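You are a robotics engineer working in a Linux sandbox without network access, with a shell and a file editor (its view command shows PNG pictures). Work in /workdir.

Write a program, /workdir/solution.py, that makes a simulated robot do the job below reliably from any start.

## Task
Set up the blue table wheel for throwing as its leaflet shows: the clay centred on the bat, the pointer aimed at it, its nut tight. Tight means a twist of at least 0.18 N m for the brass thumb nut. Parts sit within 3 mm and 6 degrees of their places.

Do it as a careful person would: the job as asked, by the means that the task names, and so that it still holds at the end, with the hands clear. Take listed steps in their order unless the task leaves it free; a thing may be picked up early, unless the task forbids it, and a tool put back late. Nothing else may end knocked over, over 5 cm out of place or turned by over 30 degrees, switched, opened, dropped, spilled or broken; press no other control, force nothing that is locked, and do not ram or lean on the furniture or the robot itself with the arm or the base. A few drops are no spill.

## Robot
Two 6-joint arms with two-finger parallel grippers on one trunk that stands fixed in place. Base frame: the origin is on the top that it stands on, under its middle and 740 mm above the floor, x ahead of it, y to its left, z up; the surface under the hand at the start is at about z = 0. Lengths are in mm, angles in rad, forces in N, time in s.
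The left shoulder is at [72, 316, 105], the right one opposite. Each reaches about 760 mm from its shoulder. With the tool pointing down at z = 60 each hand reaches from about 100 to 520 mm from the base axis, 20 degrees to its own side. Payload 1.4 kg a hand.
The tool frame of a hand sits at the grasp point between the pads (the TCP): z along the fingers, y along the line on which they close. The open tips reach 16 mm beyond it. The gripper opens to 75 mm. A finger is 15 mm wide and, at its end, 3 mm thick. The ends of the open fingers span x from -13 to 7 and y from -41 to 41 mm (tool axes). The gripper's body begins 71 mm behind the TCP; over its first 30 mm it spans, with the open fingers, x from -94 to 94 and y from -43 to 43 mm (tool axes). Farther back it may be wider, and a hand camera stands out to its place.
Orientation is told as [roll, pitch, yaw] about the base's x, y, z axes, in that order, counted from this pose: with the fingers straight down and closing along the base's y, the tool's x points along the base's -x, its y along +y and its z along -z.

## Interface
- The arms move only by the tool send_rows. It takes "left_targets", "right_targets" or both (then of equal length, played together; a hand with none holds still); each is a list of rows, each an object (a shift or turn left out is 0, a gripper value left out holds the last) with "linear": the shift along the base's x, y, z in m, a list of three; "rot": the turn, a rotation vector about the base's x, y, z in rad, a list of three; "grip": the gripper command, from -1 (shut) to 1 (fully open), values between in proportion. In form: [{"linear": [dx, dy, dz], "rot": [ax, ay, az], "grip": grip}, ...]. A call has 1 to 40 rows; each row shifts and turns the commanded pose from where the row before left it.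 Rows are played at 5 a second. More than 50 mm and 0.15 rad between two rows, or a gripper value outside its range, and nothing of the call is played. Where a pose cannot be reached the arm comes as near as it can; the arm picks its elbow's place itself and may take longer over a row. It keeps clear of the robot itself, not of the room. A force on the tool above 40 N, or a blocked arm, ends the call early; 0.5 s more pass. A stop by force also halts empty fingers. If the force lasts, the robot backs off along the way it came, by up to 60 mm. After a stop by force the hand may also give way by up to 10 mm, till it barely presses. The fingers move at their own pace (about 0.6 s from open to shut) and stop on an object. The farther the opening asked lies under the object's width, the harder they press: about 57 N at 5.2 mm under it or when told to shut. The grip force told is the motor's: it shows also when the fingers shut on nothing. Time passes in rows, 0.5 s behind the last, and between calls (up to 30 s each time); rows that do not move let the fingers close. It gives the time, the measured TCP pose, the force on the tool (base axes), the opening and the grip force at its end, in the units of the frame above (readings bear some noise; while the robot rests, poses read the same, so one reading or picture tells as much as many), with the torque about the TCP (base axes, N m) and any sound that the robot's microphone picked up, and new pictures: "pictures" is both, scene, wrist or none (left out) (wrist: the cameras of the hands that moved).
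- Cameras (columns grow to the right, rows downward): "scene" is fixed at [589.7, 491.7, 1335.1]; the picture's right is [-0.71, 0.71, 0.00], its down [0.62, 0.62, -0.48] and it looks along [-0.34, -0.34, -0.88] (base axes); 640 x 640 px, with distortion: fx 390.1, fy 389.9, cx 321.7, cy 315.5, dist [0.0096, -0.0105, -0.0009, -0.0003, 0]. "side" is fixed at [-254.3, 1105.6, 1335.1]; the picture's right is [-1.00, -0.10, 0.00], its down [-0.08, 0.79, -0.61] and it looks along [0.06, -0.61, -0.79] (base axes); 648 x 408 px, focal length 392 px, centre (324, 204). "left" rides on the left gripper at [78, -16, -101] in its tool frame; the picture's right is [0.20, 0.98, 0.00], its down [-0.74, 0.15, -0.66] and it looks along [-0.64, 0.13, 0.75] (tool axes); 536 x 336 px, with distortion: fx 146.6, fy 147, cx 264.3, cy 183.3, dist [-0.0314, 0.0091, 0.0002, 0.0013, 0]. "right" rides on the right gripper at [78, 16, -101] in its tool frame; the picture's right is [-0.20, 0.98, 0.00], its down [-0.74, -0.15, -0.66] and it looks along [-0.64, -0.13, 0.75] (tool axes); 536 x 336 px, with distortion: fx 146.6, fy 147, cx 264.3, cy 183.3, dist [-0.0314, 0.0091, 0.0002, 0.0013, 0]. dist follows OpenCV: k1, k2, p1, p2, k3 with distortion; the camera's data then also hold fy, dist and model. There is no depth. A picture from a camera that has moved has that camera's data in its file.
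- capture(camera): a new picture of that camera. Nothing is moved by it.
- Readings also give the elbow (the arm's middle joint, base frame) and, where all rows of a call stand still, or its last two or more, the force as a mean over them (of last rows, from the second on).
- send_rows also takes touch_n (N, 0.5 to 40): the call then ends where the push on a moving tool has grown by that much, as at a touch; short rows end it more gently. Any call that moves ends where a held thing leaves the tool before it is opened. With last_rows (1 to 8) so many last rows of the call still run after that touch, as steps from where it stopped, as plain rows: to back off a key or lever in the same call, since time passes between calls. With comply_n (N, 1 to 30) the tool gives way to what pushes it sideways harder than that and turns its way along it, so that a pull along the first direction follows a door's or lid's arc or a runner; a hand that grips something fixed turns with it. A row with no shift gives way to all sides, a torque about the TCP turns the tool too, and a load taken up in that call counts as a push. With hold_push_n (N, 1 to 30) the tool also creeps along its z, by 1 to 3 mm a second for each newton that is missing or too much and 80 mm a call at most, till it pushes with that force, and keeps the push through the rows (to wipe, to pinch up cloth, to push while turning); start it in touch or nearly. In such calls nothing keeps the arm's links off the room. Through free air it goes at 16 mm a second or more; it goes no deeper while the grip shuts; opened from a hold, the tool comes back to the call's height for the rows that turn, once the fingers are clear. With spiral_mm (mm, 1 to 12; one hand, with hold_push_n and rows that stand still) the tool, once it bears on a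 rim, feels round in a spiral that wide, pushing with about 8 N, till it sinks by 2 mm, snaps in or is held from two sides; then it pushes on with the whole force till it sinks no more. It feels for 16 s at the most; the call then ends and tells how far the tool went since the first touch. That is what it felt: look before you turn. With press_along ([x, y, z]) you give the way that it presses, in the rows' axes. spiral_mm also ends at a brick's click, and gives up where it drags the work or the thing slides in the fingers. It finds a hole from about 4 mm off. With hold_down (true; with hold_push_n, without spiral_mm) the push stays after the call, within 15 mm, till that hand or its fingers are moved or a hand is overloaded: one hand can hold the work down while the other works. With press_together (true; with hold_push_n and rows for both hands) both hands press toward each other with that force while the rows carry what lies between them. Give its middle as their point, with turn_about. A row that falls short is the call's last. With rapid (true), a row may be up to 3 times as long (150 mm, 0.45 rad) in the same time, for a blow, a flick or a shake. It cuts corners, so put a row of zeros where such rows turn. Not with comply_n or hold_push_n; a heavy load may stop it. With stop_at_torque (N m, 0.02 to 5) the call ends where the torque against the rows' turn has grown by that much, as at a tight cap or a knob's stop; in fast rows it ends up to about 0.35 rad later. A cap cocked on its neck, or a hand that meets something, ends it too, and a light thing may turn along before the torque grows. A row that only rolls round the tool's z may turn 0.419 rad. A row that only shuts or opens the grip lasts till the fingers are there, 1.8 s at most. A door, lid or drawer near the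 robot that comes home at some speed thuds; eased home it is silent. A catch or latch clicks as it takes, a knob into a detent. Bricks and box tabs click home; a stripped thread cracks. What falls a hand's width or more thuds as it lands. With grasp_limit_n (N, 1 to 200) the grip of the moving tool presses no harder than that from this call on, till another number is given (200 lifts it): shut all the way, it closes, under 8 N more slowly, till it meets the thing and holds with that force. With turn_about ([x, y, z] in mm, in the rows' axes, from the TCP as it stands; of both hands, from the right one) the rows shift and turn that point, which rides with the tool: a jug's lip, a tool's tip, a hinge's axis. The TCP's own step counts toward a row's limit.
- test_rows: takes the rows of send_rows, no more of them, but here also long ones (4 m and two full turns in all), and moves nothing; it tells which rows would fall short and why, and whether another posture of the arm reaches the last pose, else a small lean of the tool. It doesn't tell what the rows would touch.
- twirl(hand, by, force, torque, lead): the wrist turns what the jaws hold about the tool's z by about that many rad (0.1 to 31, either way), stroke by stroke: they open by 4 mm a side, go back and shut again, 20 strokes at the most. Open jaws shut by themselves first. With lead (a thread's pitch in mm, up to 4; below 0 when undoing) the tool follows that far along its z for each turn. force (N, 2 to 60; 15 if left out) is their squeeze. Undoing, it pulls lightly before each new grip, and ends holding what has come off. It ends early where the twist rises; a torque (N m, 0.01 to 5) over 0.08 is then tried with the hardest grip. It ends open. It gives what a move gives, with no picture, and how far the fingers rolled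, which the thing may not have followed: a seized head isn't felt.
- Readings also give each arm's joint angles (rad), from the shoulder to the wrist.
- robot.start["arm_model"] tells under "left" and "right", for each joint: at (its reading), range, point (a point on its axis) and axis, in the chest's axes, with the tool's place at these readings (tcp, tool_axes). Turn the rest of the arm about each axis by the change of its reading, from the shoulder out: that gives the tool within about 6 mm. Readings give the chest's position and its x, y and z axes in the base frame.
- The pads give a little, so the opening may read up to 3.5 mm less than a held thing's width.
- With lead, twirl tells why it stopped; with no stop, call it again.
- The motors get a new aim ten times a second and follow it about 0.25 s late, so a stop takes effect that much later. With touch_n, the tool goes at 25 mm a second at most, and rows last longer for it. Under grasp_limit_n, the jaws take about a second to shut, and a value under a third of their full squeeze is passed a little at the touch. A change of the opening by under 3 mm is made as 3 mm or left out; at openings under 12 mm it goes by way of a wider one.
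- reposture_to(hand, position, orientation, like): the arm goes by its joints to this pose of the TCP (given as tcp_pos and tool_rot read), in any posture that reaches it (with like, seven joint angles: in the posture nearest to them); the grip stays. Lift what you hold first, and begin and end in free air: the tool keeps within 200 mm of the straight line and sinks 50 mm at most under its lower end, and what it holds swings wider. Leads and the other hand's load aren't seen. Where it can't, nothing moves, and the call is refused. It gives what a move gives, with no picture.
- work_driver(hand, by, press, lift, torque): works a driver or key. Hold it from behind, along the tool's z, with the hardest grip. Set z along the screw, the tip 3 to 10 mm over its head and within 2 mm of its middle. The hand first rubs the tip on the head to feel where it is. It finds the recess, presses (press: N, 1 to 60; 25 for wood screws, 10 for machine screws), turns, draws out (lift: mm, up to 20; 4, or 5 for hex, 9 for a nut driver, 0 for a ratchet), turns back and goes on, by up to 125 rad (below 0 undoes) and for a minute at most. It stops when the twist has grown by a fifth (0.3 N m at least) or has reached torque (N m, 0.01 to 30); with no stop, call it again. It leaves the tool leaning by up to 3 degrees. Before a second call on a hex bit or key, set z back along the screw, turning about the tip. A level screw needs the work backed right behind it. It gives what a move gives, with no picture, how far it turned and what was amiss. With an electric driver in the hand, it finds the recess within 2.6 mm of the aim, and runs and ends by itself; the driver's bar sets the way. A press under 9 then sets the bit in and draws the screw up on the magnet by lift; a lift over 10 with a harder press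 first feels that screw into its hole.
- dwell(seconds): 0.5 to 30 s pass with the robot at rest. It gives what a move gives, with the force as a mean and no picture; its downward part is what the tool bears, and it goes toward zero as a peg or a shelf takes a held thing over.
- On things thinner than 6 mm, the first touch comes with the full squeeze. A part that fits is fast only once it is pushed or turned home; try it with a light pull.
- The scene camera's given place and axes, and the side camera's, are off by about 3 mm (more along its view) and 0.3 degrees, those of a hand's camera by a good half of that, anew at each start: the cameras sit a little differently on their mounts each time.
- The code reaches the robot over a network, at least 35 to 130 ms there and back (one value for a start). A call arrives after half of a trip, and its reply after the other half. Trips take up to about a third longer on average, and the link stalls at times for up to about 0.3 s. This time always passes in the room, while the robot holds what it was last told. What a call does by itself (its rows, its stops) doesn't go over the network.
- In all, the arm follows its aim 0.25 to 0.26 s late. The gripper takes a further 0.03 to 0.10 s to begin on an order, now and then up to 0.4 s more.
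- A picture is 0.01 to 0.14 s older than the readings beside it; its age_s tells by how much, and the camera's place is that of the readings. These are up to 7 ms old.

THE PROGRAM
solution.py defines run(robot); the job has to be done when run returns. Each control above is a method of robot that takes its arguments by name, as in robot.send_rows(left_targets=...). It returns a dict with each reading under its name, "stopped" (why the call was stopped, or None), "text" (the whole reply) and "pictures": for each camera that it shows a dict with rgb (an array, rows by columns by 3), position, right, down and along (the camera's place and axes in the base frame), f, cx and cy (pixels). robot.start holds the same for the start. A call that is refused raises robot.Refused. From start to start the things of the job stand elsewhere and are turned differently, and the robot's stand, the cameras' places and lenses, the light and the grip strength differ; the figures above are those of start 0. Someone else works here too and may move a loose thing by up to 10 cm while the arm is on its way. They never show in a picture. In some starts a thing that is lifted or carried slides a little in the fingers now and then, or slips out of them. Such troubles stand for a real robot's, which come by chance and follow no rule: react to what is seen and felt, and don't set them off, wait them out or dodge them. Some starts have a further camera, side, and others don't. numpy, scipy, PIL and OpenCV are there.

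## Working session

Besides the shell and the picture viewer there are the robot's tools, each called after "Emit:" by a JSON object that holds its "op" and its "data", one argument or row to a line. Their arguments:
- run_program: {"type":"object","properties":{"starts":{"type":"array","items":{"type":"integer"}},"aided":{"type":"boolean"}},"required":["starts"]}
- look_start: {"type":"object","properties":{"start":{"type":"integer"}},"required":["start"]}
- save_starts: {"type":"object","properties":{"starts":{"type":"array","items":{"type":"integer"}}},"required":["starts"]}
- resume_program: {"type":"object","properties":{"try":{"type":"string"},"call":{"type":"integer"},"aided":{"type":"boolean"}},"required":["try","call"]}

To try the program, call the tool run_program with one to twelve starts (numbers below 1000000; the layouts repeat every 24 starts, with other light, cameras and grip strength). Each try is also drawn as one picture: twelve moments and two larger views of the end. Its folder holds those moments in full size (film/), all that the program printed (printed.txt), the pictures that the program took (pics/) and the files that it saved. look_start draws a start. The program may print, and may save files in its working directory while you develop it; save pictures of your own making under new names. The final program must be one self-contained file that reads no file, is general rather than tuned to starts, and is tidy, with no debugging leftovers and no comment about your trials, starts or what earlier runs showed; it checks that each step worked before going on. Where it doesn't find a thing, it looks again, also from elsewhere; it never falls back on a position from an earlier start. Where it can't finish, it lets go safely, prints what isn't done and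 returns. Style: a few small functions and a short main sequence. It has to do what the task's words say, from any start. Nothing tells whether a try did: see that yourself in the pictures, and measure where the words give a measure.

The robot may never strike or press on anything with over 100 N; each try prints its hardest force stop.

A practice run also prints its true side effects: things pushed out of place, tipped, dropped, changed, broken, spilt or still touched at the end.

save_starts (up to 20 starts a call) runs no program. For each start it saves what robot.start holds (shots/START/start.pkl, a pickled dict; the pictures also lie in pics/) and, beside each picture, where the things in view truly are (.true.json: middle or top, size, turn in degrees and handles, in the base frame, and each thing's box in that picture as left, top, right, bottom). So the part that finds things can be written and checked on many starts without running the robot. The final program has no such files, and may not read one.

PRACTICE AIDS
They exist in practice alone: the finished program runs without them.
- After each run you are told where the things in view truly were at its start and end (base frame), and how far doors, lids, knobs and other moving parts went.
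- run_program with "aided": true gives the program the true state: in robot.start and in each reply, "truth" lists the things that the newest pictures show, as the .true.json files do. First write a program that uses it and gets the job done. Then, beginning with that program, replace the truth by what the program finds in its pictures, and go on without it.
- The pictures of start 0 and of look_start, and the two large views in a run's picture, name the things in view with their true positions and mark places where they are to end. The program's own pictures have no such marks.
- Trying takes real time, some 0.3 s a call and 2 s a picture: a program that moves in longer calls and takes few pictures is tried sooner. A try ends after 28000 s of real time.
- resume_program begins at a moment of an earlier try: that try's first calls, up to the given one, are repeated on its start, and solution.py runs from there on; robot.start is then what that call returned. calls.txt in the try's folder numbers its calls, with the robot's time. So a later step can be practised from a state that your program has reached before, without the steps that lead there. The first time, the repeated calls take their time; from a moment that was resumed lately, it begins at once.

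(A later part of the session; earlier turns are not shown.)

View /workdir/v/m0.png

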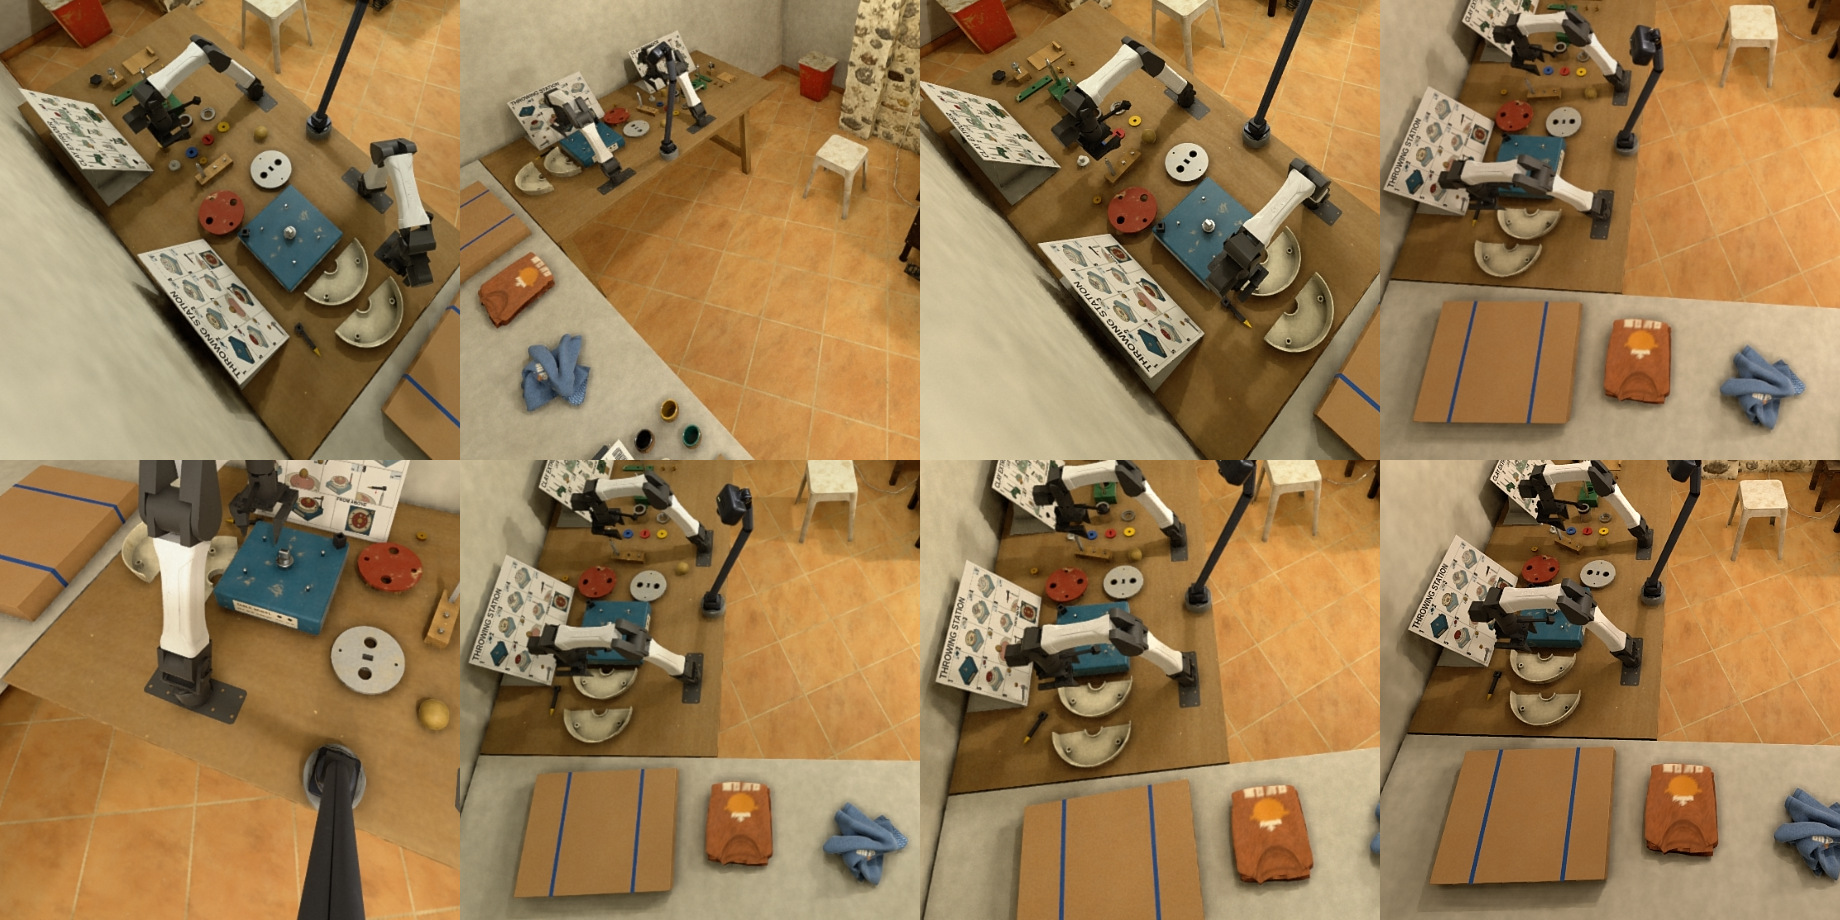

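Emit:
{"op": "look_start", "data": {
  "start": 4
}}

```text
time: 0.0
left_tcp_pos: [399.2, 297.6, 121.4]
left_tool_rot: [-0.003, -0.006, 0.004]
left_contact_force: [0.0, -0.3, 0.5]
left_wrist_torque: [0.05, -0.01, 0.01]
left_grip_width: 75.1
left_finger_force: 0.1
left_joint angles: [0.003, 0.429, 0.0, 1.314, 1.391, 1.567, 0.007]
left_elbow: [190.0, 298.9, 345.0]
right_tcp_pos: [399.7, -297.4, 130.7]
right_tool_rot: [0.005, -0.007, -0.003]
right_contact_force: [-0.2, 0.1, 0.0]
right_wrist_torque: [-0.01, 0.03, 0.02]
right_grip_width: 75.1
right_finger_force: 0.2
right_joint angles: [0.003, 0.435, 0.0, 1.271, 1.429, 1.566, 0.009]
right_elbow: [191.0, -298.9, 344.8]
chest position: [0.1, -0.1, 105.0]
chest axes: [[1.0, 0.0, 0.0], [0.0, 1.0, 0.0], [0.0, 0.0, 1.0]]
head pan, tilt: [0.337, 0.935]
pictures: runs/003_start4/pics/000_scene.png, runs/003_start4/pics/000_right.png, runs/003_start4/pics/000_left.png, runs/003_start4/pics/000_side.png
```

Emit:
{"op": "look_start", "data": {
  "start": 15
}}

```text
time: 0.0
left_tcp_pos: [397.6, 297.7, 131.6]
left_tool_rot: [-0.004, 0.0, 0.005]
left_contact_force: [-0.8, 1.1, 0.4]
left_wrist_torque: [0.02, -0.02, 0.01]
left_grip_width: 75.1
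left_finger_force: 0.0
left_joint angles: [0.003, 0.433, 0.0, 1.269, 1.438, 1.567, 0.009]
left_elbow: [191.1, 299.1, 344.9]
right_tcp_pos: [398.3, -297.9, 131.1]
right_tool_rot: [0.005, -0.002, 0.005]
right_contact_force: [-0.2, -0.3, -0.3]
right_wrist_torque: [0.02, -0.01, 0.02]
right_grip_width: 75.1
right_finger_force: 0.1
right_joint angles: [0.003, 0.433, 0.0, 1.271, 1.435, 1.566, -0.002]
right_elbow: [191.1, -299.0, 344.9]
chest position: [0.1, -0.1, 104.9]
chest axes: [[1.0, 0.0, 0.0], [0.0, 1.0, 0.0], [0.0, 0.0, 1.0]]
pictures: runs/004_start15/pics/000_scene.png, runs/004_start15/pics/000_right.png, runs/004_start15/pics/000_left.png, runs/004_start15/pics/000_side.png
```

```bash
cd /workdir; python3 -c "
import cv2,numpy as np
ims=[cv2.imread(f'shots/{s}/pics/000_left.png') for s in [1,2,3,4,5,6,7,12,15]]
cv2.imwrite(f'v/l.png',np.vstack([np.hstack(ims[i:i+3]) for i in (0,3,6)]))
"
python3 -c "
import json
for s in [1,15]:
  d=json.load(open(f'shots/{s}/pics/000_scene.true.json'))
  for t in d['things']: print(t)
"
```

```text
{'name': 'splash pan half', 'centre': [375.0, 437.0, 20.0], 'size': [244.0, 121.0, 40.0], 'yaw': -1.0, 'tilt': 0, 'foot_top_z': [0.0, 40.0], 'handles': [[377.0, 493.0, 32.0]], 'box': [104, 327, 142, 357]}
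{'name': 'splash pan half', 'centre': [373.0, 587.0, 20.0], 'size': [244.0, 121.0, 40.0], 'yaw': -4.0, 'tilt': 0, 'foot_top_z': [0.0, 40.0], 'handles': [[376.0, 644.0, 32.0]], 'box': [75, 342, 114, 375]}
{'name': 'aluminium head', 'centre': [315.0, -14.0, 10.0], 'size': [150.0, 150.0, 20.0], 'yaw': -92.0, 'tilt': 0, 'foot_top_z': [0.0, 20.0], 'handles': [[315.0, -14.0, 15.0]], 'box': [183, 300, 210, 317]}
{'name': 'small red bat', 'centre': [491.0, -3.0, 33.0], 'size': [156.0, 156.0, 9.0], 'yaw': -92.0, 'tilt': 0, 'foot_top_z': [28.0, 37.0], 'handles': [[421.0, -1.0, 33.0]], 'box': [163, 288, 190, 305]}
{'name': 'stiff clay ball', 'centre': [221.0, -149.0, 22.0], 'size': [52.0, 52.0, 44.0], 'yaw': -119.0, 'tilt': 0, 'foot_top_z': [0.0, 44.0], 'box': [220, 299, 226, 308]}
{'name': 'bat pin', 'centre': [362.0, -183.0, 29.0], 'size': [12.0, 12.0, 22.0], 'yaw': -75.0, 'tilt': 0, 'foot_top_z': [18.0, 40.0]}
{'name': 'bat pin', 'centre': [405.0, -171.0, 29.0], 'size': [12.0, 12.0, 22.0], 'yaw': -75.0, 'tilt': 0, 'foot_top_z': [18.0, 40.0]}
{'name': 'gauge post', 'centre': [453.0, -158.0, 72.0], 'size': [12.0, 12.0, 136.0], 'yaw': -75.0, 'tilt': 0, 'foot_top_z': [4.0, 140.0], 'box': [197, 272, 203, 288]}
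{'name': 'gauge pointer', 'centre': [538.0, 434.0, 8.0], 'size': [111.0, 22.0, 15.0], 'yaw': -89.0, 'tilt': 0, 'foot_top_z': [0.0, 15.0], 'box': [95, 326, 115, 340]}
{'name': 'brass thumb nut', 'centre': [630.0, -73.0, 7.0], 'size': [27.0, 27.0, 14.0], 'yaw': -105.0, 'tilt': 0, 'foot_top_z': [0.0, 14.0]}
{'name': 'table wheel', 'centre': [380.0, 230.0, 56.0], 'size': [250.0, 250.0, 112.0], 'yaw': -90.0, 'tilt': 0, 'foot_top_z': [0.0, 112.0], 'box': [119, 297, 186, 348]}
{'name': 'banded barrel', 'centre': [360.0, -360.0, 37.0], 'size': [55.0, 55.0, 73.0], 'yaw': -90.0, 'tilt': 0, 'foot_top_z': [0.0, 73.0], 'box': [234, 270, 241, 284]}
{'name': 'blue bar die', 'centre': [416.0, -270.0, 5.0], 'size': [45.0, 45.0, 10.0], 'yaw': -90.0, 'tilt': 0, 'foot_top_z': [0.0, 10.0], 'box': [217, 281, 223, 287]}
{'name': 'red strap die', 'centre': [338.0, -270.0, 5.0], 'size': [45.0, 45.0, 10.0], 'yaw': -90.0, 'tilt': 0, 'foot_top_z': [0.0, 10.0]}
{'name': 'clay slug', 'centre': [475.0, -355.0, 24.0], 'size': [37.0, 37.0, 48.0], 'yaw': -90.0, 'tilt': 0, 'foot_top_z': [0.0, 48.0], 'box': [221, 269, 227, 277]}
{'name': 'white piston', 'centre': [495.0, -270.0, 19.0], 'size': [40.0, 40.0, 38.0], 'yaw': -90.0, 'tilt': 0, 'foot_top_z': [0.0, 38.0], 'box': [209, 275, 216, 282]}
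{'name': 'splash pan half', 'centre': [311.0, 638.0, 20.0], 'size': [244.0, 121.0, 40.0], 'yaw': 2.0, 'tilt': 0, 'foot_top_z': [0.0, 40.0], 'handles': [[309.0, 695.0, 32.0]], 'box': [439, 401, 490, 480]}
{'name': 'splash pan half', 'centre': [338.0, 794.0, 20.0], 'size': [244.0, 121.0, 40.0], 'yaw': -3.0, 'tilt': 0, 'foot_top_z': [0.0, 40.0], 'handles': [[341.0, 851.0, 32.0]], 'box': [490, 403, 542, 481]}
{'name': 'aluminium head', 'centre': [298.0, 190.0, 10.0], 'size': [150.0, 150.0, 20.0], 'yaw': -92.0, 'tilt': 0, 'foot_top_z': [0.0, 20.0], 'handles': [[298.0, 190.0, 15.0]], 'box': [301, 426, 349, 476]}
{'name': 'small red bat', 'centre': [482.0, 199.0, 33.0], 'size': [156.0, 156.0, 9.0], 'yaw': -99.0, 'tilt': 0, 'foot_top_z': [28.0, 37.0], 'handles': [[413.0, 210.0, 33.0]], 'box': [309, 485, 363, 543]}
{'name': 'stiff clay ball', 'centre': [269.0, 36.0, 22.0], 'size': [52.0, 52.0, 44.0], 'yaw': -124.0, 'tilt': 0, 'foot_top_z': [0.0, 44.0], 'box': [267, 437, 284, 455]}
{'name': 'bat pin', 'centre': [361.0, 66.0, 29.0], 'size': [12.0, 12.0, 22.0], 'yaw': -95.0, 'tilt': 0, 'foot_top_z': [18.0, 40.0]}
{'name': 'bat pin', 'centre': [406.0, 62.0, 29.0], 'size': [12.0, 12.0, 22.0], 'yaw': -95.0, 'tilt': 0, 'foot_top_z': [18.0, 40.0]}
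{'name': 'gauge post', 'centre': [456.0, 58.0, 72.0], 'size': [12.0, 12.0, 136.0], 'yaw': -95.0, 'tilt': 0, 'foot_top_z': [4.0, 140.0], 'box': [282, 504, 289, 512]}
{'name': 'gauge pointer', 'centre': [546.0, 676.0, 8.0], 'size': [111.0, 22.0, 15.0], 'yaw': -94.0, 'tilt': 0, 'foot_top_z': [0.0, 15.0], 'box': [480, 514, 519, 523]}
{'name': 'brass thumb nut', 'centre': [425.0, -6.0, 7.0], 'size': [27.0, 27.0, 14.0], 'yaw': -86.0, 'tilt': 0, 'foot_top_z': [0.0, 14.0], 'box': [260, 496, 270, 506]}
{'name': 'table wheel', 'centre': [380.0, 430.0, 56.0], 'size': [250.0, 250.0, 112.0], 'yaw': -90.0, 'tilt': 0, 'foot_top_z': [0.0, 112.0], 'box': [361, 420, 460, 515]}
{'name': 'banded barrel', 'centre': [360.0, -160.0, 37.0], 'size': [55.0, 55.0, 73.0], 'yaw': -90.0, 'tilt': 0, 'foot_top_z': [0.0, 73.0], 'box': [199, 472, 223, 494]}
{'name': 'bat rest', 'centre': [482.0, 199.0, 14.0], 'size': [84.0, 110.0, 28.0], 'yaw': -99.0, 'tilt': 0, 'foot_top_z': [0.0, 28.0]}
{'name': 'clay slug', 'centre': [475.0, -155.0, 24.0], 'size': [37.0, 37.0, 48.0], 'yaw': -90.0, 'tilt': 0, 'foot_top_z': [0.0, 48.0], 'box': [205, 517, 222, 532]}
{'name': 'green yoke', 'centre': [430.0, -475.0, 6.0], 'size': [152.0, 30.0, 12.0], 'yaw': 0.0, 'tilt': 0, 'foot_top_z': [0.0, 12.0], 'box': [96, 520, 111, 552]}
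{'name': 'die ring', 'centre': [265.0, -160.0, 7.0], 'size': [58.0, 58.0, 13.0], 'yaw': -90.0, 'tilt': 0, 'foot_top_z': [0.0, 13.0], 'box': [203, 443, 223, 463]}
```

View /workdir/v/l.png

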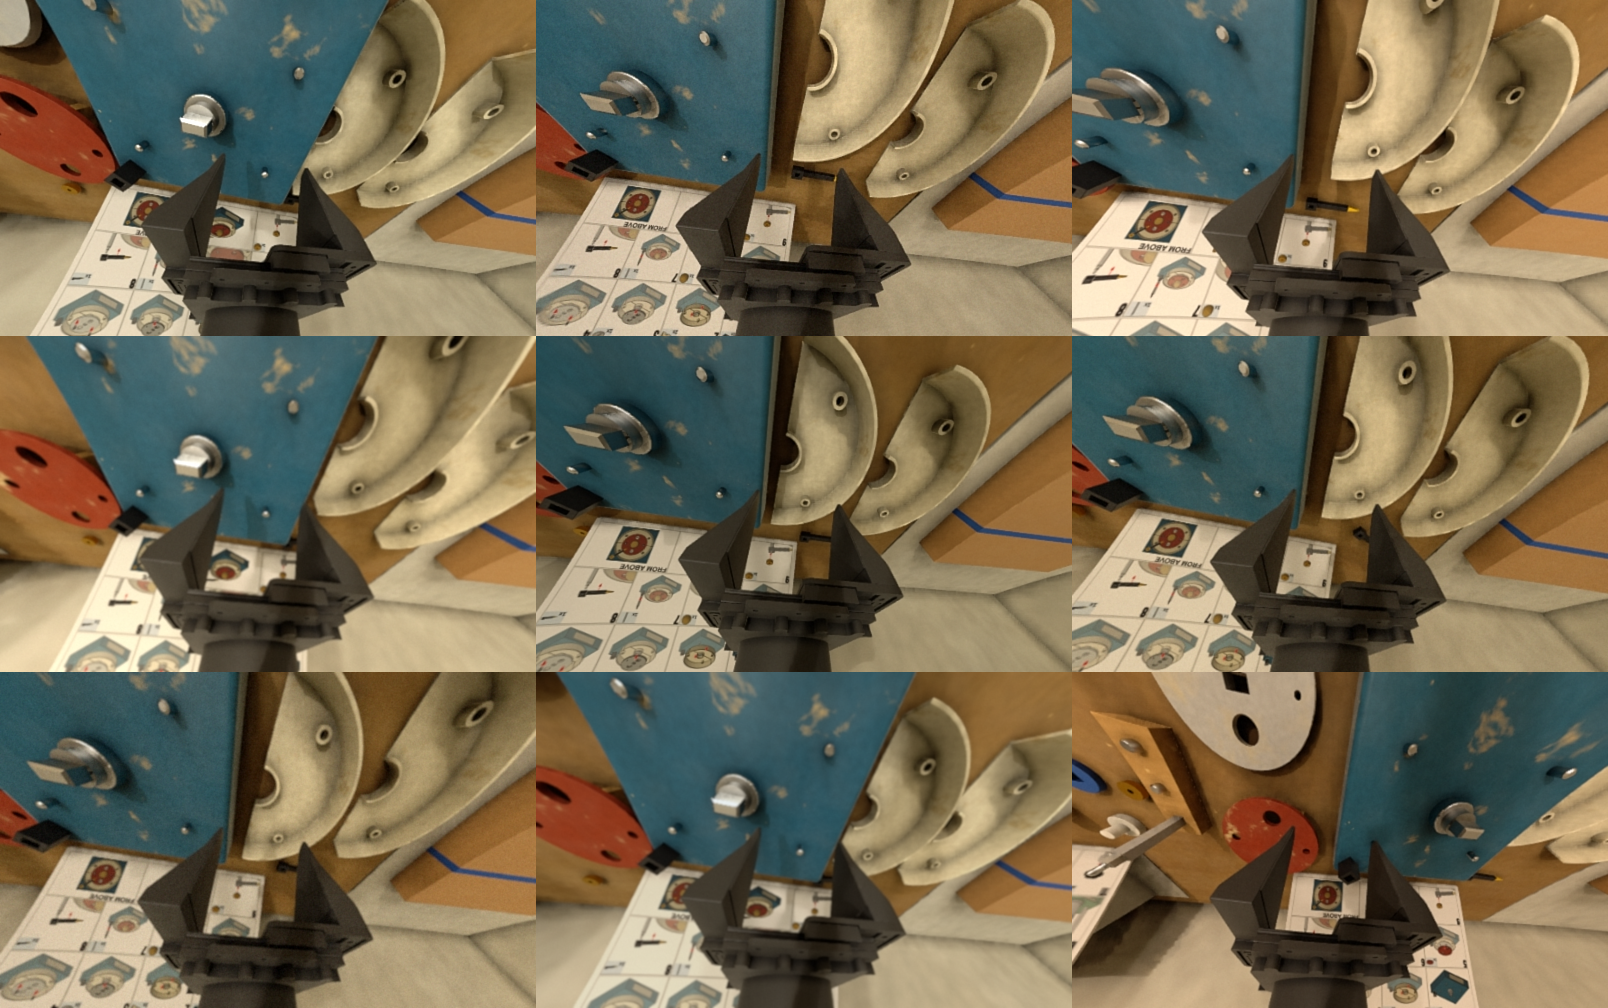

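View /workdir/runs/003_start4/pics/000_scene.png

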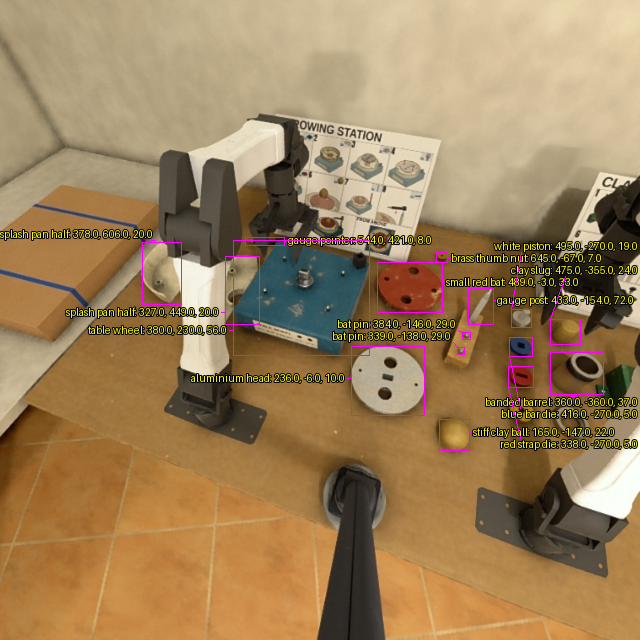

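View /workdir/runs/004_start15/pics/000_scene.png

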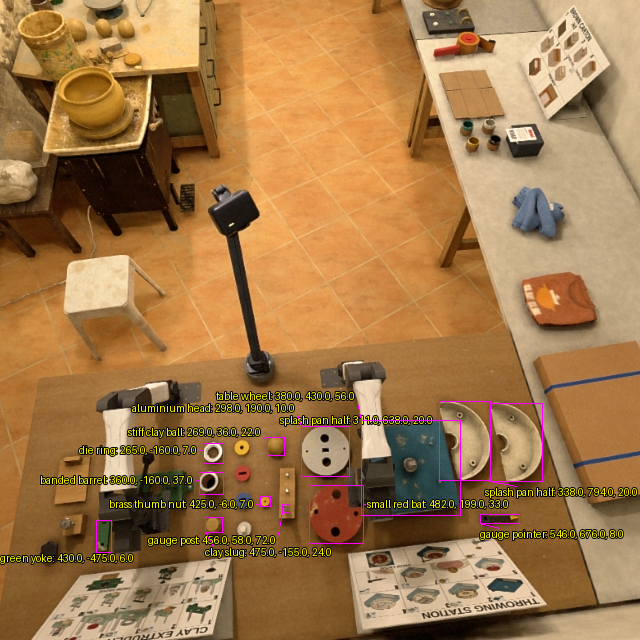

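```bash
cd /workdir; cat > dv.py <<'E'
import numpy as np, cv2, json, pickle, glob
def loadpic(path):
    p=json.load(open(path.replace('.png','.json')))
    p={k:(np.array(v) if isinstance(v,list) else v) for k,v in p.items()}
    p['rgb']=cv2.imread(path)[:,:,::-1].copy()
    return p
def KD(p):
    K=np.array([[p['f'],0,p['cx']],[0,p.get('fy',p['f']),p['cy']],[0,0,1.]])
    return K,np.array(p.get('dist',np.zeros(5)),float)
def Rc(p): return np.array([p['right'],p['down'],p['along']]).T
def proj(p,X):
    K,D=KD(p); Xc=(np.asarray(X,float).reshape(-1,3)-p['position'])@Rc(p)
    return cv2.projectPoints(Xc,np.zeros(3),np.zeros(3),K,D)[0].reshape(-1,2)
def ray(p,uv):
    K,D=KD(p); n=cv2.undistortPoints(np.array(uv,float).reshape(-1,1,2),K,D).reshape(-1,2)
    return np.c_[n,np.ones(len(n))]@Rc(p).T
def onz(p,uv,z):
    d=ray(p,uv); return p['position']+d*((z-p['position'][2])/d[:,2])[:,None]
E
python3 -c "
from dv import *
p=loadpic('shots/0/pics/000_scene.png')
print(onz(p,[(195,418),(308,535)],0))
for z in (200,250,280,300): print(onz(p,[(157,431),(263,570)],z))
p=loadpic('shots/4/pics/000_scene.png')
print(onz(p,[(417,264)],0))
for z in (200,250,280,300): print(onz(p,[(441,139)],z))
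"
```

```text
[[657.09065419 -52.33264546   0.        ]
 [625.97785854 470.50717246   0.        ]]
[[745.60090004 -16.99024755 200.        ]
 [750.02065802 449.78993182 200.        ]]
[[738.73362402   5.41704025 250.        ]
 [742.95869617 451.63602768 250.        ]]
[[734.61325842  18.86141293 280.        ]
 [738.72151906 452.7436852  280.        ]]
[[731.86634801  27.82432804 300.        ]
 [735.89673431 453.48212354 300.        ]]
[[602.41851848  -7.92767257   0.        ]]
[[885.65349256  21.39282177 200.        ]]
[[773.80043429  21.73736556 250.        ]]
[[706.68859933  21.94409184 280.        ]]
[[661.94737602  22.08190936 300.        ]]
```

```bash
cd /workdir; cat > base0.py <<'E'
import numpy as np, pickle, os
from scipy.spatial.transform import Rotation as Rot
R0=np.diag([-1.,1.,-1.])
def rot_of(rpy): return Rot.from_euler('xyz',rpy).as_matrix()@R0
class Arm:
    def __init__(s,robot,side):
        s.r=robot; s.side=side; s.last=robot.start
    @property
    def p(s): return np.array(s.last[s.side+'_tcp_pos'],float)
    @property
    def R(s): return rot_of(s.last[s.side+'_tool_rot'])
    def rows(s,dp,dr,grip=None,step=40,rstep=0.12):
        n=max(1,int(np.ceil(max(np.linalg.norm(dp)/step,np.linalg.norm(dr)/rstep))))
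        row={'linear':list(np.array(dp)/n/1000),'rot':list(np.array(dr)/n)}
        if grip is not None: row['grip']=grip
        return [row]*n
    def send(s,rows,**k):
        s.last=s.r.send_rows(**{s.side+'_targets':rows},**k); s.show(); return s.last
    def show(s):
        l=s.last;h=s.side
        print(l['time'],l[h+'_tcp_pos'],l[h+'_tool_rot'],'F',l[h+'_contact_force'],'T',l[h+'_wrist_torque'],'w',l[h+'_grip_width'],l[h+'_finger_force'],l['stopped'])
    def go(s,p,rpy=None,grip=None,**k):
        dr=np.zeros(3) if rpy is None else Rot.from_matrix(rot_of(rpy)@s.R.T).as_rotvec()
        print('go',p,rpy,end=' -> ')
        return s.send(s.rows(np.array(p)-s.p,dr,grip),**k)
E
cat base0.py > solution.py; cat >> solution.py <<'E'
def run(robot):
    print(os.getcwd(), os.listdir('.'), os.path.exists('/workdir/dv.py'))
    print([a for a in dir(robot) if not a.startswith('_')])
    L=Arm(robot,'left')
    L.go([400,297,230],[0,0,0])
    print(L.last['text'])
    L.send([{}]); L.send([{}]*3)
    L.go([600,380,260],[0,-0.85,0])
    for z,x in ((270,680),(200,655),(150,635)):
        for y in ((400,300,200,100) if z!=200 else (100,200,300,400)):
            L.go([x,y,z],[0,-0.85,0],pictures='wrist')
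    L.go([560,100,260],[0,-0.85,0],pictures='wrist')
    print(L.last['text'])
E
```

```text
(no output)
```

Emit:
{"op": "run_program", "data": {
  "starts": [1],
  "aided": true
}}

```text
start 1: the program ran to its end; ended at 19 s after 17 calls; force stops 0; side effects: none; picture: runs/005_start1/film.png
truly, at the start (base frame, mm): splash pan half middle [375.0, 437.0, 20.0], turned -1.0 degrees; splash pan half middle [373.0, 587.0, 20.0], turned -4.0 degrees; aluminium head middle [315.0, -14.0, 10.0], turned -92.0 degrees; small red bat middle [491.0, -3.0, 33.0], turned -92.0 degrees; stiff clay ball middle [221.0, -149.0, 22.0], turned -119.0 degrees; bat pin middle [362.0, -183.0, 29.0], turned -75.0 degrees; bat pin middle [405.0, -171.0, 29.0], turned -75.0 degrees; gauge post middle [453.0, -158.0, 72.0], turned -75.0 degrees; gauge pointer middle [538.0, 434.0, 8.0], turned -89.0 degrees; brass thumb nut middle [630.0, -73.0, 7.0], turned -105.0 degrees; table wheel middle [380.0, 230.0, 56.0], turned -90.0 degrees; banded barrel middle [360.0, -360.0, 37.0], turned -90.0 degrees; blue bar die middle [416.0, -270.0, 5.0], turned -90.0 degrees; red strap die middle [338.0, -270.0, 5.0], turned -90.0 degrees; clay slug middle [475.0, -355.0, 24.0], turned -90.0 degrees; white piston middle [495.0, -270.0, 19.0], turned -90.0 degrees
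truly, at the end (base frame, mm): splash pan half middle [375.0, 437.0, 20.0], turned -1.0 degrees; splash pan half middle [373.0, 587.0, 20.0], turned -4.0 degrees; aluminium head middle [315.0, -14.0, 10.0], turned -92.0 degrees; small red bat middle [491.0, -3.0, 33.0], turned -92.0 degrees; stiff clay ball middle [221.0, -149.0, 22.0], turned -119.0 degrees; bat pin middle [362.0, -183.0, 29.0], turned -75.0 degrees; bat pin middle [405.0, -171.0, 29.0], turned -75.0 degrees; gauge post middle [453.0, -158.0, 72.0], turned -75.0 degrees; gauge pointer middle [538.0, 434.0, 8.0], turned -89.0 degrees; brass thumb nut middle [630.0, -73.0, 7.0], turned -105.0 degrees; banded barrel middle [360.0, -360.0, 37.0], turned -90.0 degrees; blue bar die middle [416.0, -270.0, 5.0], turned -90.0 degrees; red strap die middle [338.0, -270.0, 5.0], turned -90.0 degrees; clay slug middle [475.0, -355.0, 24.0], turned -90.0 degrees; white piston middle [495.0, -270.0, 19.0], turned -90.0 degrees; pin rack middle [410.0, -170.0, 15.0], turned -75.0 degrees
 0.0 None
go [680, 300, 270] [0, -0.85, 0] -> 6.7 [606.6, 378.5, 261.5] [0.007, -0.855, -0.003] F [-0.6, 0.7, 0.1] T [0.0, -0.02, -0.01] w 75.0 0.1 None
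go [680, 200, 270] [0, -0.85, 0] -> 7.4 [608.7, 369.1, 260.9] [0.009, -0.854, -0.01] F [0.3, -0.4, 0.1] T [-0.04, -0.01, -0.08] w 75.0 0.0 None
go [680, 100, 270] [0, -0.85, 0] -> 8.5 [611.7, 350.3, 259.3] [0.009, -0.85, -0.012] F [-1.7, -0.1, -0.9] T [-0.01, -0.01, 0.0] w 75.0 0.1 None
go [655, 100, 200] [0, -0.85, 0] -> 10.2 [634.8, 206.8, 225.5] [-0.003, -0.855, 0.0] F [-1.4, -0.3, -0.1] T [-0.01, -0.04, -0.01] w 75.0 0.1 None
go [655, 200, 200] [0, -0.85, 0] -> 11.0 [650.9, 202.9, 198.5] [0.001, -0.848, 0.0] F [-0.5, 0.0, 0.5] T [0.02, 0.02, -0.05] w 75.0 0.1 None
go [655, 300, 200] [0, -0.85, 0] -> 12.1 [659.3, 299.8, 201.2] [0.0, -0.854, 0.01] F [2.1, -0.1, -0.8] T [0.0, 0.04, 0.06] w 75.0 0.1 None
go [655, 400, 200] [0, -0.85, 0] -> 13.3 [656.0, 377.6, 200.1] [-0.005, -0.857, 0.01] F [-1.1, -1.0, 0.2] T [0.02, -0.04, 0.0] w 75.0 0.1 None
go [635, 400, 150] [0, -0.85, 0] -> 14.4 [632.2, 398.8, 145.8] [0.0, -0.838, -0.002] F [4.2, 0.0, 0.8] T [-0.04, 0.04, 0.04] w 75.0 0.1 None
go [635, 300, 150] [0, -0.85, 0] -> 15.6 [636.2, 300.6, 149.9] [0.007, -0.854, -0.014] F [2.7, 0.3, 0.5] T [0.03, 0.02, -0.04] w 75.0 0.0 None
go [635, 200, 150] [0, -0.85, 0] -> 16.8 [637.9, 200.5, 154.0] [-0.002, -0.857, 0.0] F [-3.9, 1.1, -1.7] T [-0.05, -0.06, 0.0] w 75.0 0.1 None
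go [635, 100, 150] [0, -0.85, 0] -> 18.0 [632.8, 101.0, 150.0] [-0.005, -0.855, 0.002] F [-2.0, 1.5, -0.3] T [0.02, 0.01, -0.04] w 75.0 0.2 None
go [560, 100, 260] [0, -0.85, 0] -> 19.4 [559.8, 99.5, 259.0] [-0.005, -0.847, 0.003] F [-1.5, 1.7, -2.0] T [-0.01, 0.0, -0.01] w 75.0 0.1 None
time: 19.4
left_tcp_pos: [559.8, 99.5, 259.0]
left_tool_rot: [-0.005, -0.847, 0.003]
left_contact_force: [-1.5, 1.7, -2.0]
left_wrist_torque: [-0.01, 0.0, -0.01]
left_grip_width: 75.0
left_finger_force: 0.1
left_joint angles: [0.459, 0.75, 0.0, 0.394, 1.203, 1.906, 0.319]
left_elbow: [238.9, 211.0, 298.0]
right_tcp_pos: [399.0, -297.6, 131.1]
right_tool_rot: [0.005, -0.005, -0.005]
right_contact_force: [-0.1, -0.1, -0.1]
right_wrist_torque: [-0.03, 0.0, 0.0]
right_grip_width: 75.0
right_finger_force: 0.0
right_joint angles: [0.003, 0.435, 0.0, 1.271, 1.433, 1.566, 0.009]
right_elbow: [191.1, -299.0, 344.9]
left joints allow a turn about the tool's z of: [0.0, -1.745]
chest position: [0.0, 0.1, 105.1]
chest axes: [[1.0, 0.0, 0.0], [0.0, 1.0, 0.0], [0.0, 0.0, 1.0]]
```

```bash
cd /workdir; ls runs/005_start1 runs/005_start1/pics; head -40 runs/005_start1/printed.txt; cat runs/005_start1/calls.txt; python3 -c "
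import cv2,numpy as np,glob
fs=sorted(glob.glob('runs/005_start1/pics/*left.png'))[1:]
ims=[cv2.imread(f) for f in fs][3:12]
cv2.imwrite('v/l.png',np.vstack([np.hstack([x[::-1,::-1] for x in ims[i:i+3]]) for i in (0,3,6)]))
"
```

```text
runs/005_start1:
calls.txt
film
film.png
pics
printed.txt
solution.py

runs/005_start1/pics:
000_left.json
000_left.png
000_right.json
000_right.png
000_scene.json
000_scene.png
000_side.json
000_side.png
005_left.json
005_left.png
007_left.json
007_left.png
008_left.json
008_left.png
009_left.json
009_left.png
010_left.json
010_left.png
011_left.json
011_left.png
013_left.json
013_left.png
014_left.json
014_left.png
015_left.json
015_left.png
016_left.json
016_left.png
017_left.json
017_left.png
019_left.json
019_left.png
020_left.json
020_left.png
/workdir/runs/005_start1 ['.link', 'solution.py', 'printed.txt', 'pics'] True
['Refused', 'start']
go [400, 297, 230] [0, 0, 0] -> 0.8 [399.0, 296.9, 153.4] [-0.007, -0.005, 0.003] F [-2.1, -0.2, -0.5] T [-0.01, -0.02, -0.01] w 75.0 0.0 None
time: 0.8
left_tcp_pos: [399.0, 296.9, 153.4]
left_tool_rot: [-0.007, -0.005, 0.003]
left_contact_force: [-2.1, -0.2, -0.5]
left_wrist_torque: [-0.01, -0.02, -0.01]
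left_grip_width: 75.0
left_finger_force: 0.0
left_joint angles: [0.005, 0.45, 0.0, 1.157, 1.529, 1.564, 0.009]
left_elbow: [195.0, 299.0, 342.8]
left hand out of reach, approached as far as the arm can: row 1 (row 1: joint 4 at its end (1 is at the shoulder); short by 9.0 mm and 0.0 rad)
right_tcp_pos: [399.0, -297.6, 131.1]
right_tool_rot: [0.005, -0.005, -0.005]
right_contact_force: [-0.9, -0.5, 0.3]
right_wrist_torque: [-0.01, -0.02, 0.02]
right_grip_width: 75.0
right_finger_force: 0.1
right_joint angles: [0.003, 0.435, 0.0, 1.271, 1.433, 1.566, 0.009]
right_elbow: [191.1, -299.0, 344.9]
left joints allow a turn about the tool's z of: [2.094, -2.094]
chest position: [0.0, 0.1, 105.1]
chest axes: [[1.0, 0.0, 0.0], [0.0, 1.0, 0.0], [0.0, 0.0, 1.0]]
1.6 [399.3, 296.8, 153.6] [-0.007, -0.007, 0.003] F [-1.4, 0.0, -0.7] T [-0.01, 0.03, 0.01] w 75.0 0.1 None
2.8 [399.3, 296.8, 153.6] [-0.007, -0.007, 0.003] F [-1.9, 0.6, -1.0] T [0.01, -0.01, 0.02] w 75.0 0.1 None
go [600, 380, 260] [0, -0.85, 0] -> 5.0 [598.3, 378.6, 261.1] [0.003, -0.845, 0.002] F [-3.4, -0.2, -1.3] T [-0.03, 0.03, 0.01] w 75.0 0.1 None
go [680, 400, 270] [0, -0.85, 0] -> 5.8 [605.6, 380.8, 261.9] [0.007, -0.853, 0.002] F [-0.8, -0.4, -1.0] T [0.0, -0.03, 0.06] w 75.0 0.0 None
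go [680, 300, 270] [0, -0.85, 0] -> 6.7 [606.6, 378.5, 261.5] [0.007, -0.855, -0.003] F [-0.6, 0.7, 0.1] T [0.0, -0.02, -0.01] w 75.0 0.1 None
go [680, 200, 270] [0, -0.85, 0] -> 7.4 [608.7, 369.1, 260.9] [0.009, -0.854, -0.01] F [0.3, -0.4, 0.1] T [-0.04, -0.01, -0.08] w 75.0 0.0 None
go [680, 100, 270] [0, -0.85, 0] -> 8.5 [611.7, 350.3, 259.3] [0.009, -0.85, -0.012] F [-1.7, -0.1, -0.9] T [-0.01, -0.01, 0.0] w 75.0 0.1 None
go [655, 100, 200] [0, -0.85, 0] -> 10.2 [634.8, 206.8, 225.5] [-0.003, -0.855, 0.0] F [-1.4, -0.3, -0.1] T [-0.01, -0.04, -0.01] w 75.0 0.1 None
go [655, 200, 200] [0, -0.85, 0] -> 11.0 [650.9, 202.9, 198.5] [0.001, -0.848, 0.0] F [-0.5, 0.0, 0.5] T [0.02, 0.02, -0.05] w 75.0 0.1 None
go [655, 300, 200] [0, -0.85, 0] -> 12.1 [659.3, 299.8, 201.2] [0.0, -0.854, 0.01] F [2.1, -0.1, -0.8] T [0.0, 0.04, 0.06] w 75.0 0.1 None
go [655, 400, 200] [0, -0.85, 0] -> 13.3 [656.0, 377.6, 200.1] [-0.005, -0.857, 0.01] F [-1.1, -1.0, 0.2] T [0.02, -0.04, 0.0] w 75.0 0.1 None
go [635, 400, 150] [0, -0.85, 0] -> 14.4 [632.2, 398.8, 145.8] [0.0, -0.838, -0.002] F [4.2, 0.0, 0.8] T [-0.04, 0.04, 0.04] w 75.0 0.1 None
go [635, 300, 150] [0, -0.85, 0] -> 15.6 [636.2, 300.6, 149.9] [0.007, -0.854, -0.014] F [2.7, 0.3, 0.5] T [0.03, 0.02, -0.04] w 75.0 0.0 None
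go [635, 200, 150] [0, -0.85, 0] -> 16.8 [637.9, 200.5, 154.0] [-0.002, -0.857, 0.0] F [-3.9, 1.1, -1.7] T [-0.05, -0.06, 0.0] w 75.0 0.1 None
go [635, 100, 150] [0, -0.85, 0] -> 18.0 [632.8, 101.0, 150.0] [-0.005, -0.855, 0.002] F [-2.0, 1.5, -0.3] T [0.02, 0.01, -0.04] w 75.0 0.2 None
go [560, 100, 260] [0, -0.85, 0] -> 19.4 [559.8, 99.5, 259.0] [-0.005, -0.847, 0.003] F [-1.5, 1.7, -2.0] T [-0.01, 0.0, -0.01] w 75.0 0.1 None
1 0.8 s send_rows
2 1.6 s send_rows
3 2.8 s send_rows
4 5.0 s send_rows
5 5.8 s send_rows
6 6.7 s send_rows
7 7.4 s send_rows
8 8.5 s send_rows
9 10.2 s send_rows
10 11.0 s send_rows
11 12.1 s send_rows
12 13.3 s send_rows
13 14.4 s send_rows
14 15.6 s send_rows
15 16.8 s send_rows
16 18.0 s send_rows
17 19.4 s send_rows
```

View /workdir/v/l.png

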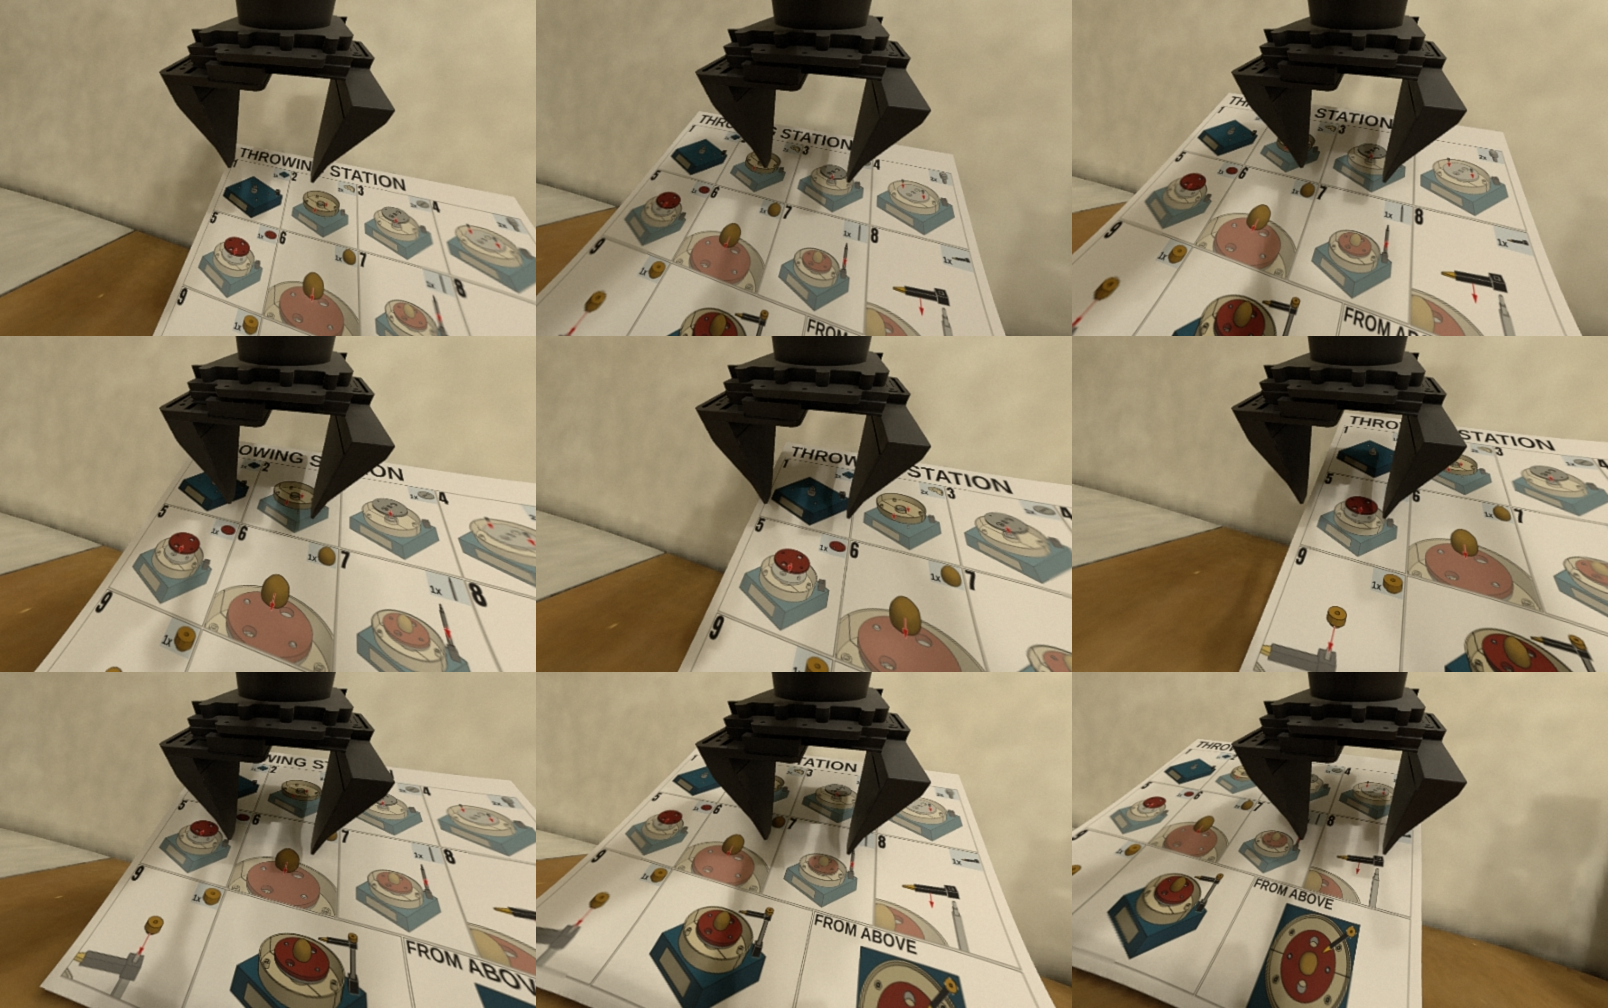

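```bash
cd /workdir; python3 -c "
import cv2,numpy as np,glob
fs=sorted(glob.glob('runs/005_start1/pics/*left.png'))[1:]
ims=[cv2.imread(f)[::-1,::-1] for f in fs][3:12]
def c(i,x0,y0,x1,y1): return cv2.resize(ims[i][y0:y1,x0:x1],(800,int(800*(y1-y0)/(x1-x0))),interpolation=cv2.INTER_CUBIC)
a=np.vstack([c(4,190,130,536,336),c(8,10,150,356,336)])
b=np.vstack([c(2,190,130,536,336),c(6,30,150,376,336)])
cv2.imwrite('v/l.png',np.hstack([a,b]))
"
cat > kin.py <<'E'
import numpy as np,pickle
from scipy.spatial.transform import Rotation as Rot
st=pickle.load(open('/workdir/shots/0/start.pkl','rb'))
R0=np.diag([-1.,1.,-1.])
def rot_of(rpy): return Rot.from_euler('xyz',rpy).as_matrix()@R0
def fk(side,q,st=st,pts=False):
    m=st['arm_model'][side]; R=np.eye(3); t=np.zeros(3); P=[]
    for i in range(7):
        a=np.array(m['axis'][i]); p=np.array(m['point'][i])
        P.append(R@p+t+[0,0,105])
        if not a.any(): continue
        Ri=Rot.from_rotvec(a/np.linalg.norm(a)*(q[i]-m['at'][i])).as_matrix()
        t=t+R@(p-Ri@p); R=R@Ri
    out=(R@m['tcp']+t+[0,0,105], R@np.array(m['tool_axes']).T)
    return out+(np.array(P),) if pts else out
if __name__=='__main__':
    np.set_printoptions(precision=2,suppress=True)
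    for side in('left','right'):
        print(fk(side,[0,0,0,np.pi/2,0,np.pi/2,0],pts=True))
    p,R=fk('left',[0.459, 0.75, 0.0, 0.394, 1.203, 1.906, 0.319]); print(p,Rot.from_matrix(R@R0).as_euler('xyz'))
E
python3 kin.py
```

```text
(array([565.31, 300.07, 384.89]), array([[-0., -0.,  1.],
       [ 0.,  1.,  0.],
       [-1.,  0., -0.]]), array([[ 60.  , 300.  ,  64.1 ],
       [ 80.  , 299.96, 105.  ],
       [ 80.  , 299.96, 105.  ],
       [ 80.01, 300.02, 369.07],
       [325.03, 300.01, 428.97],
       [399.05, 299.98, 468.47],
       [434.33, 300.  , 428.96]]))
(array([ 565.35, -299.99,  385.13]), array([[ 0.,  0.,  1.],
       [ 0.,  1.,  0.],
       [-1.,  0.,  0.]]), array([[  60.  , -300.  ,   64.1 ],
       [  80.  , -299.98,  105.  ],
       [  80.  , -299.98,  105.  ],
       [  79.99, -300.  ,  369.06],
       [ 324.99, -299.96,  429.07],
       [ 399.01, -300.02,  468.56],
       [ 434.29, -300.03,  429.06]]))
[559.89  99.48 259.26] [-0.01 -0.85  0.01]
```

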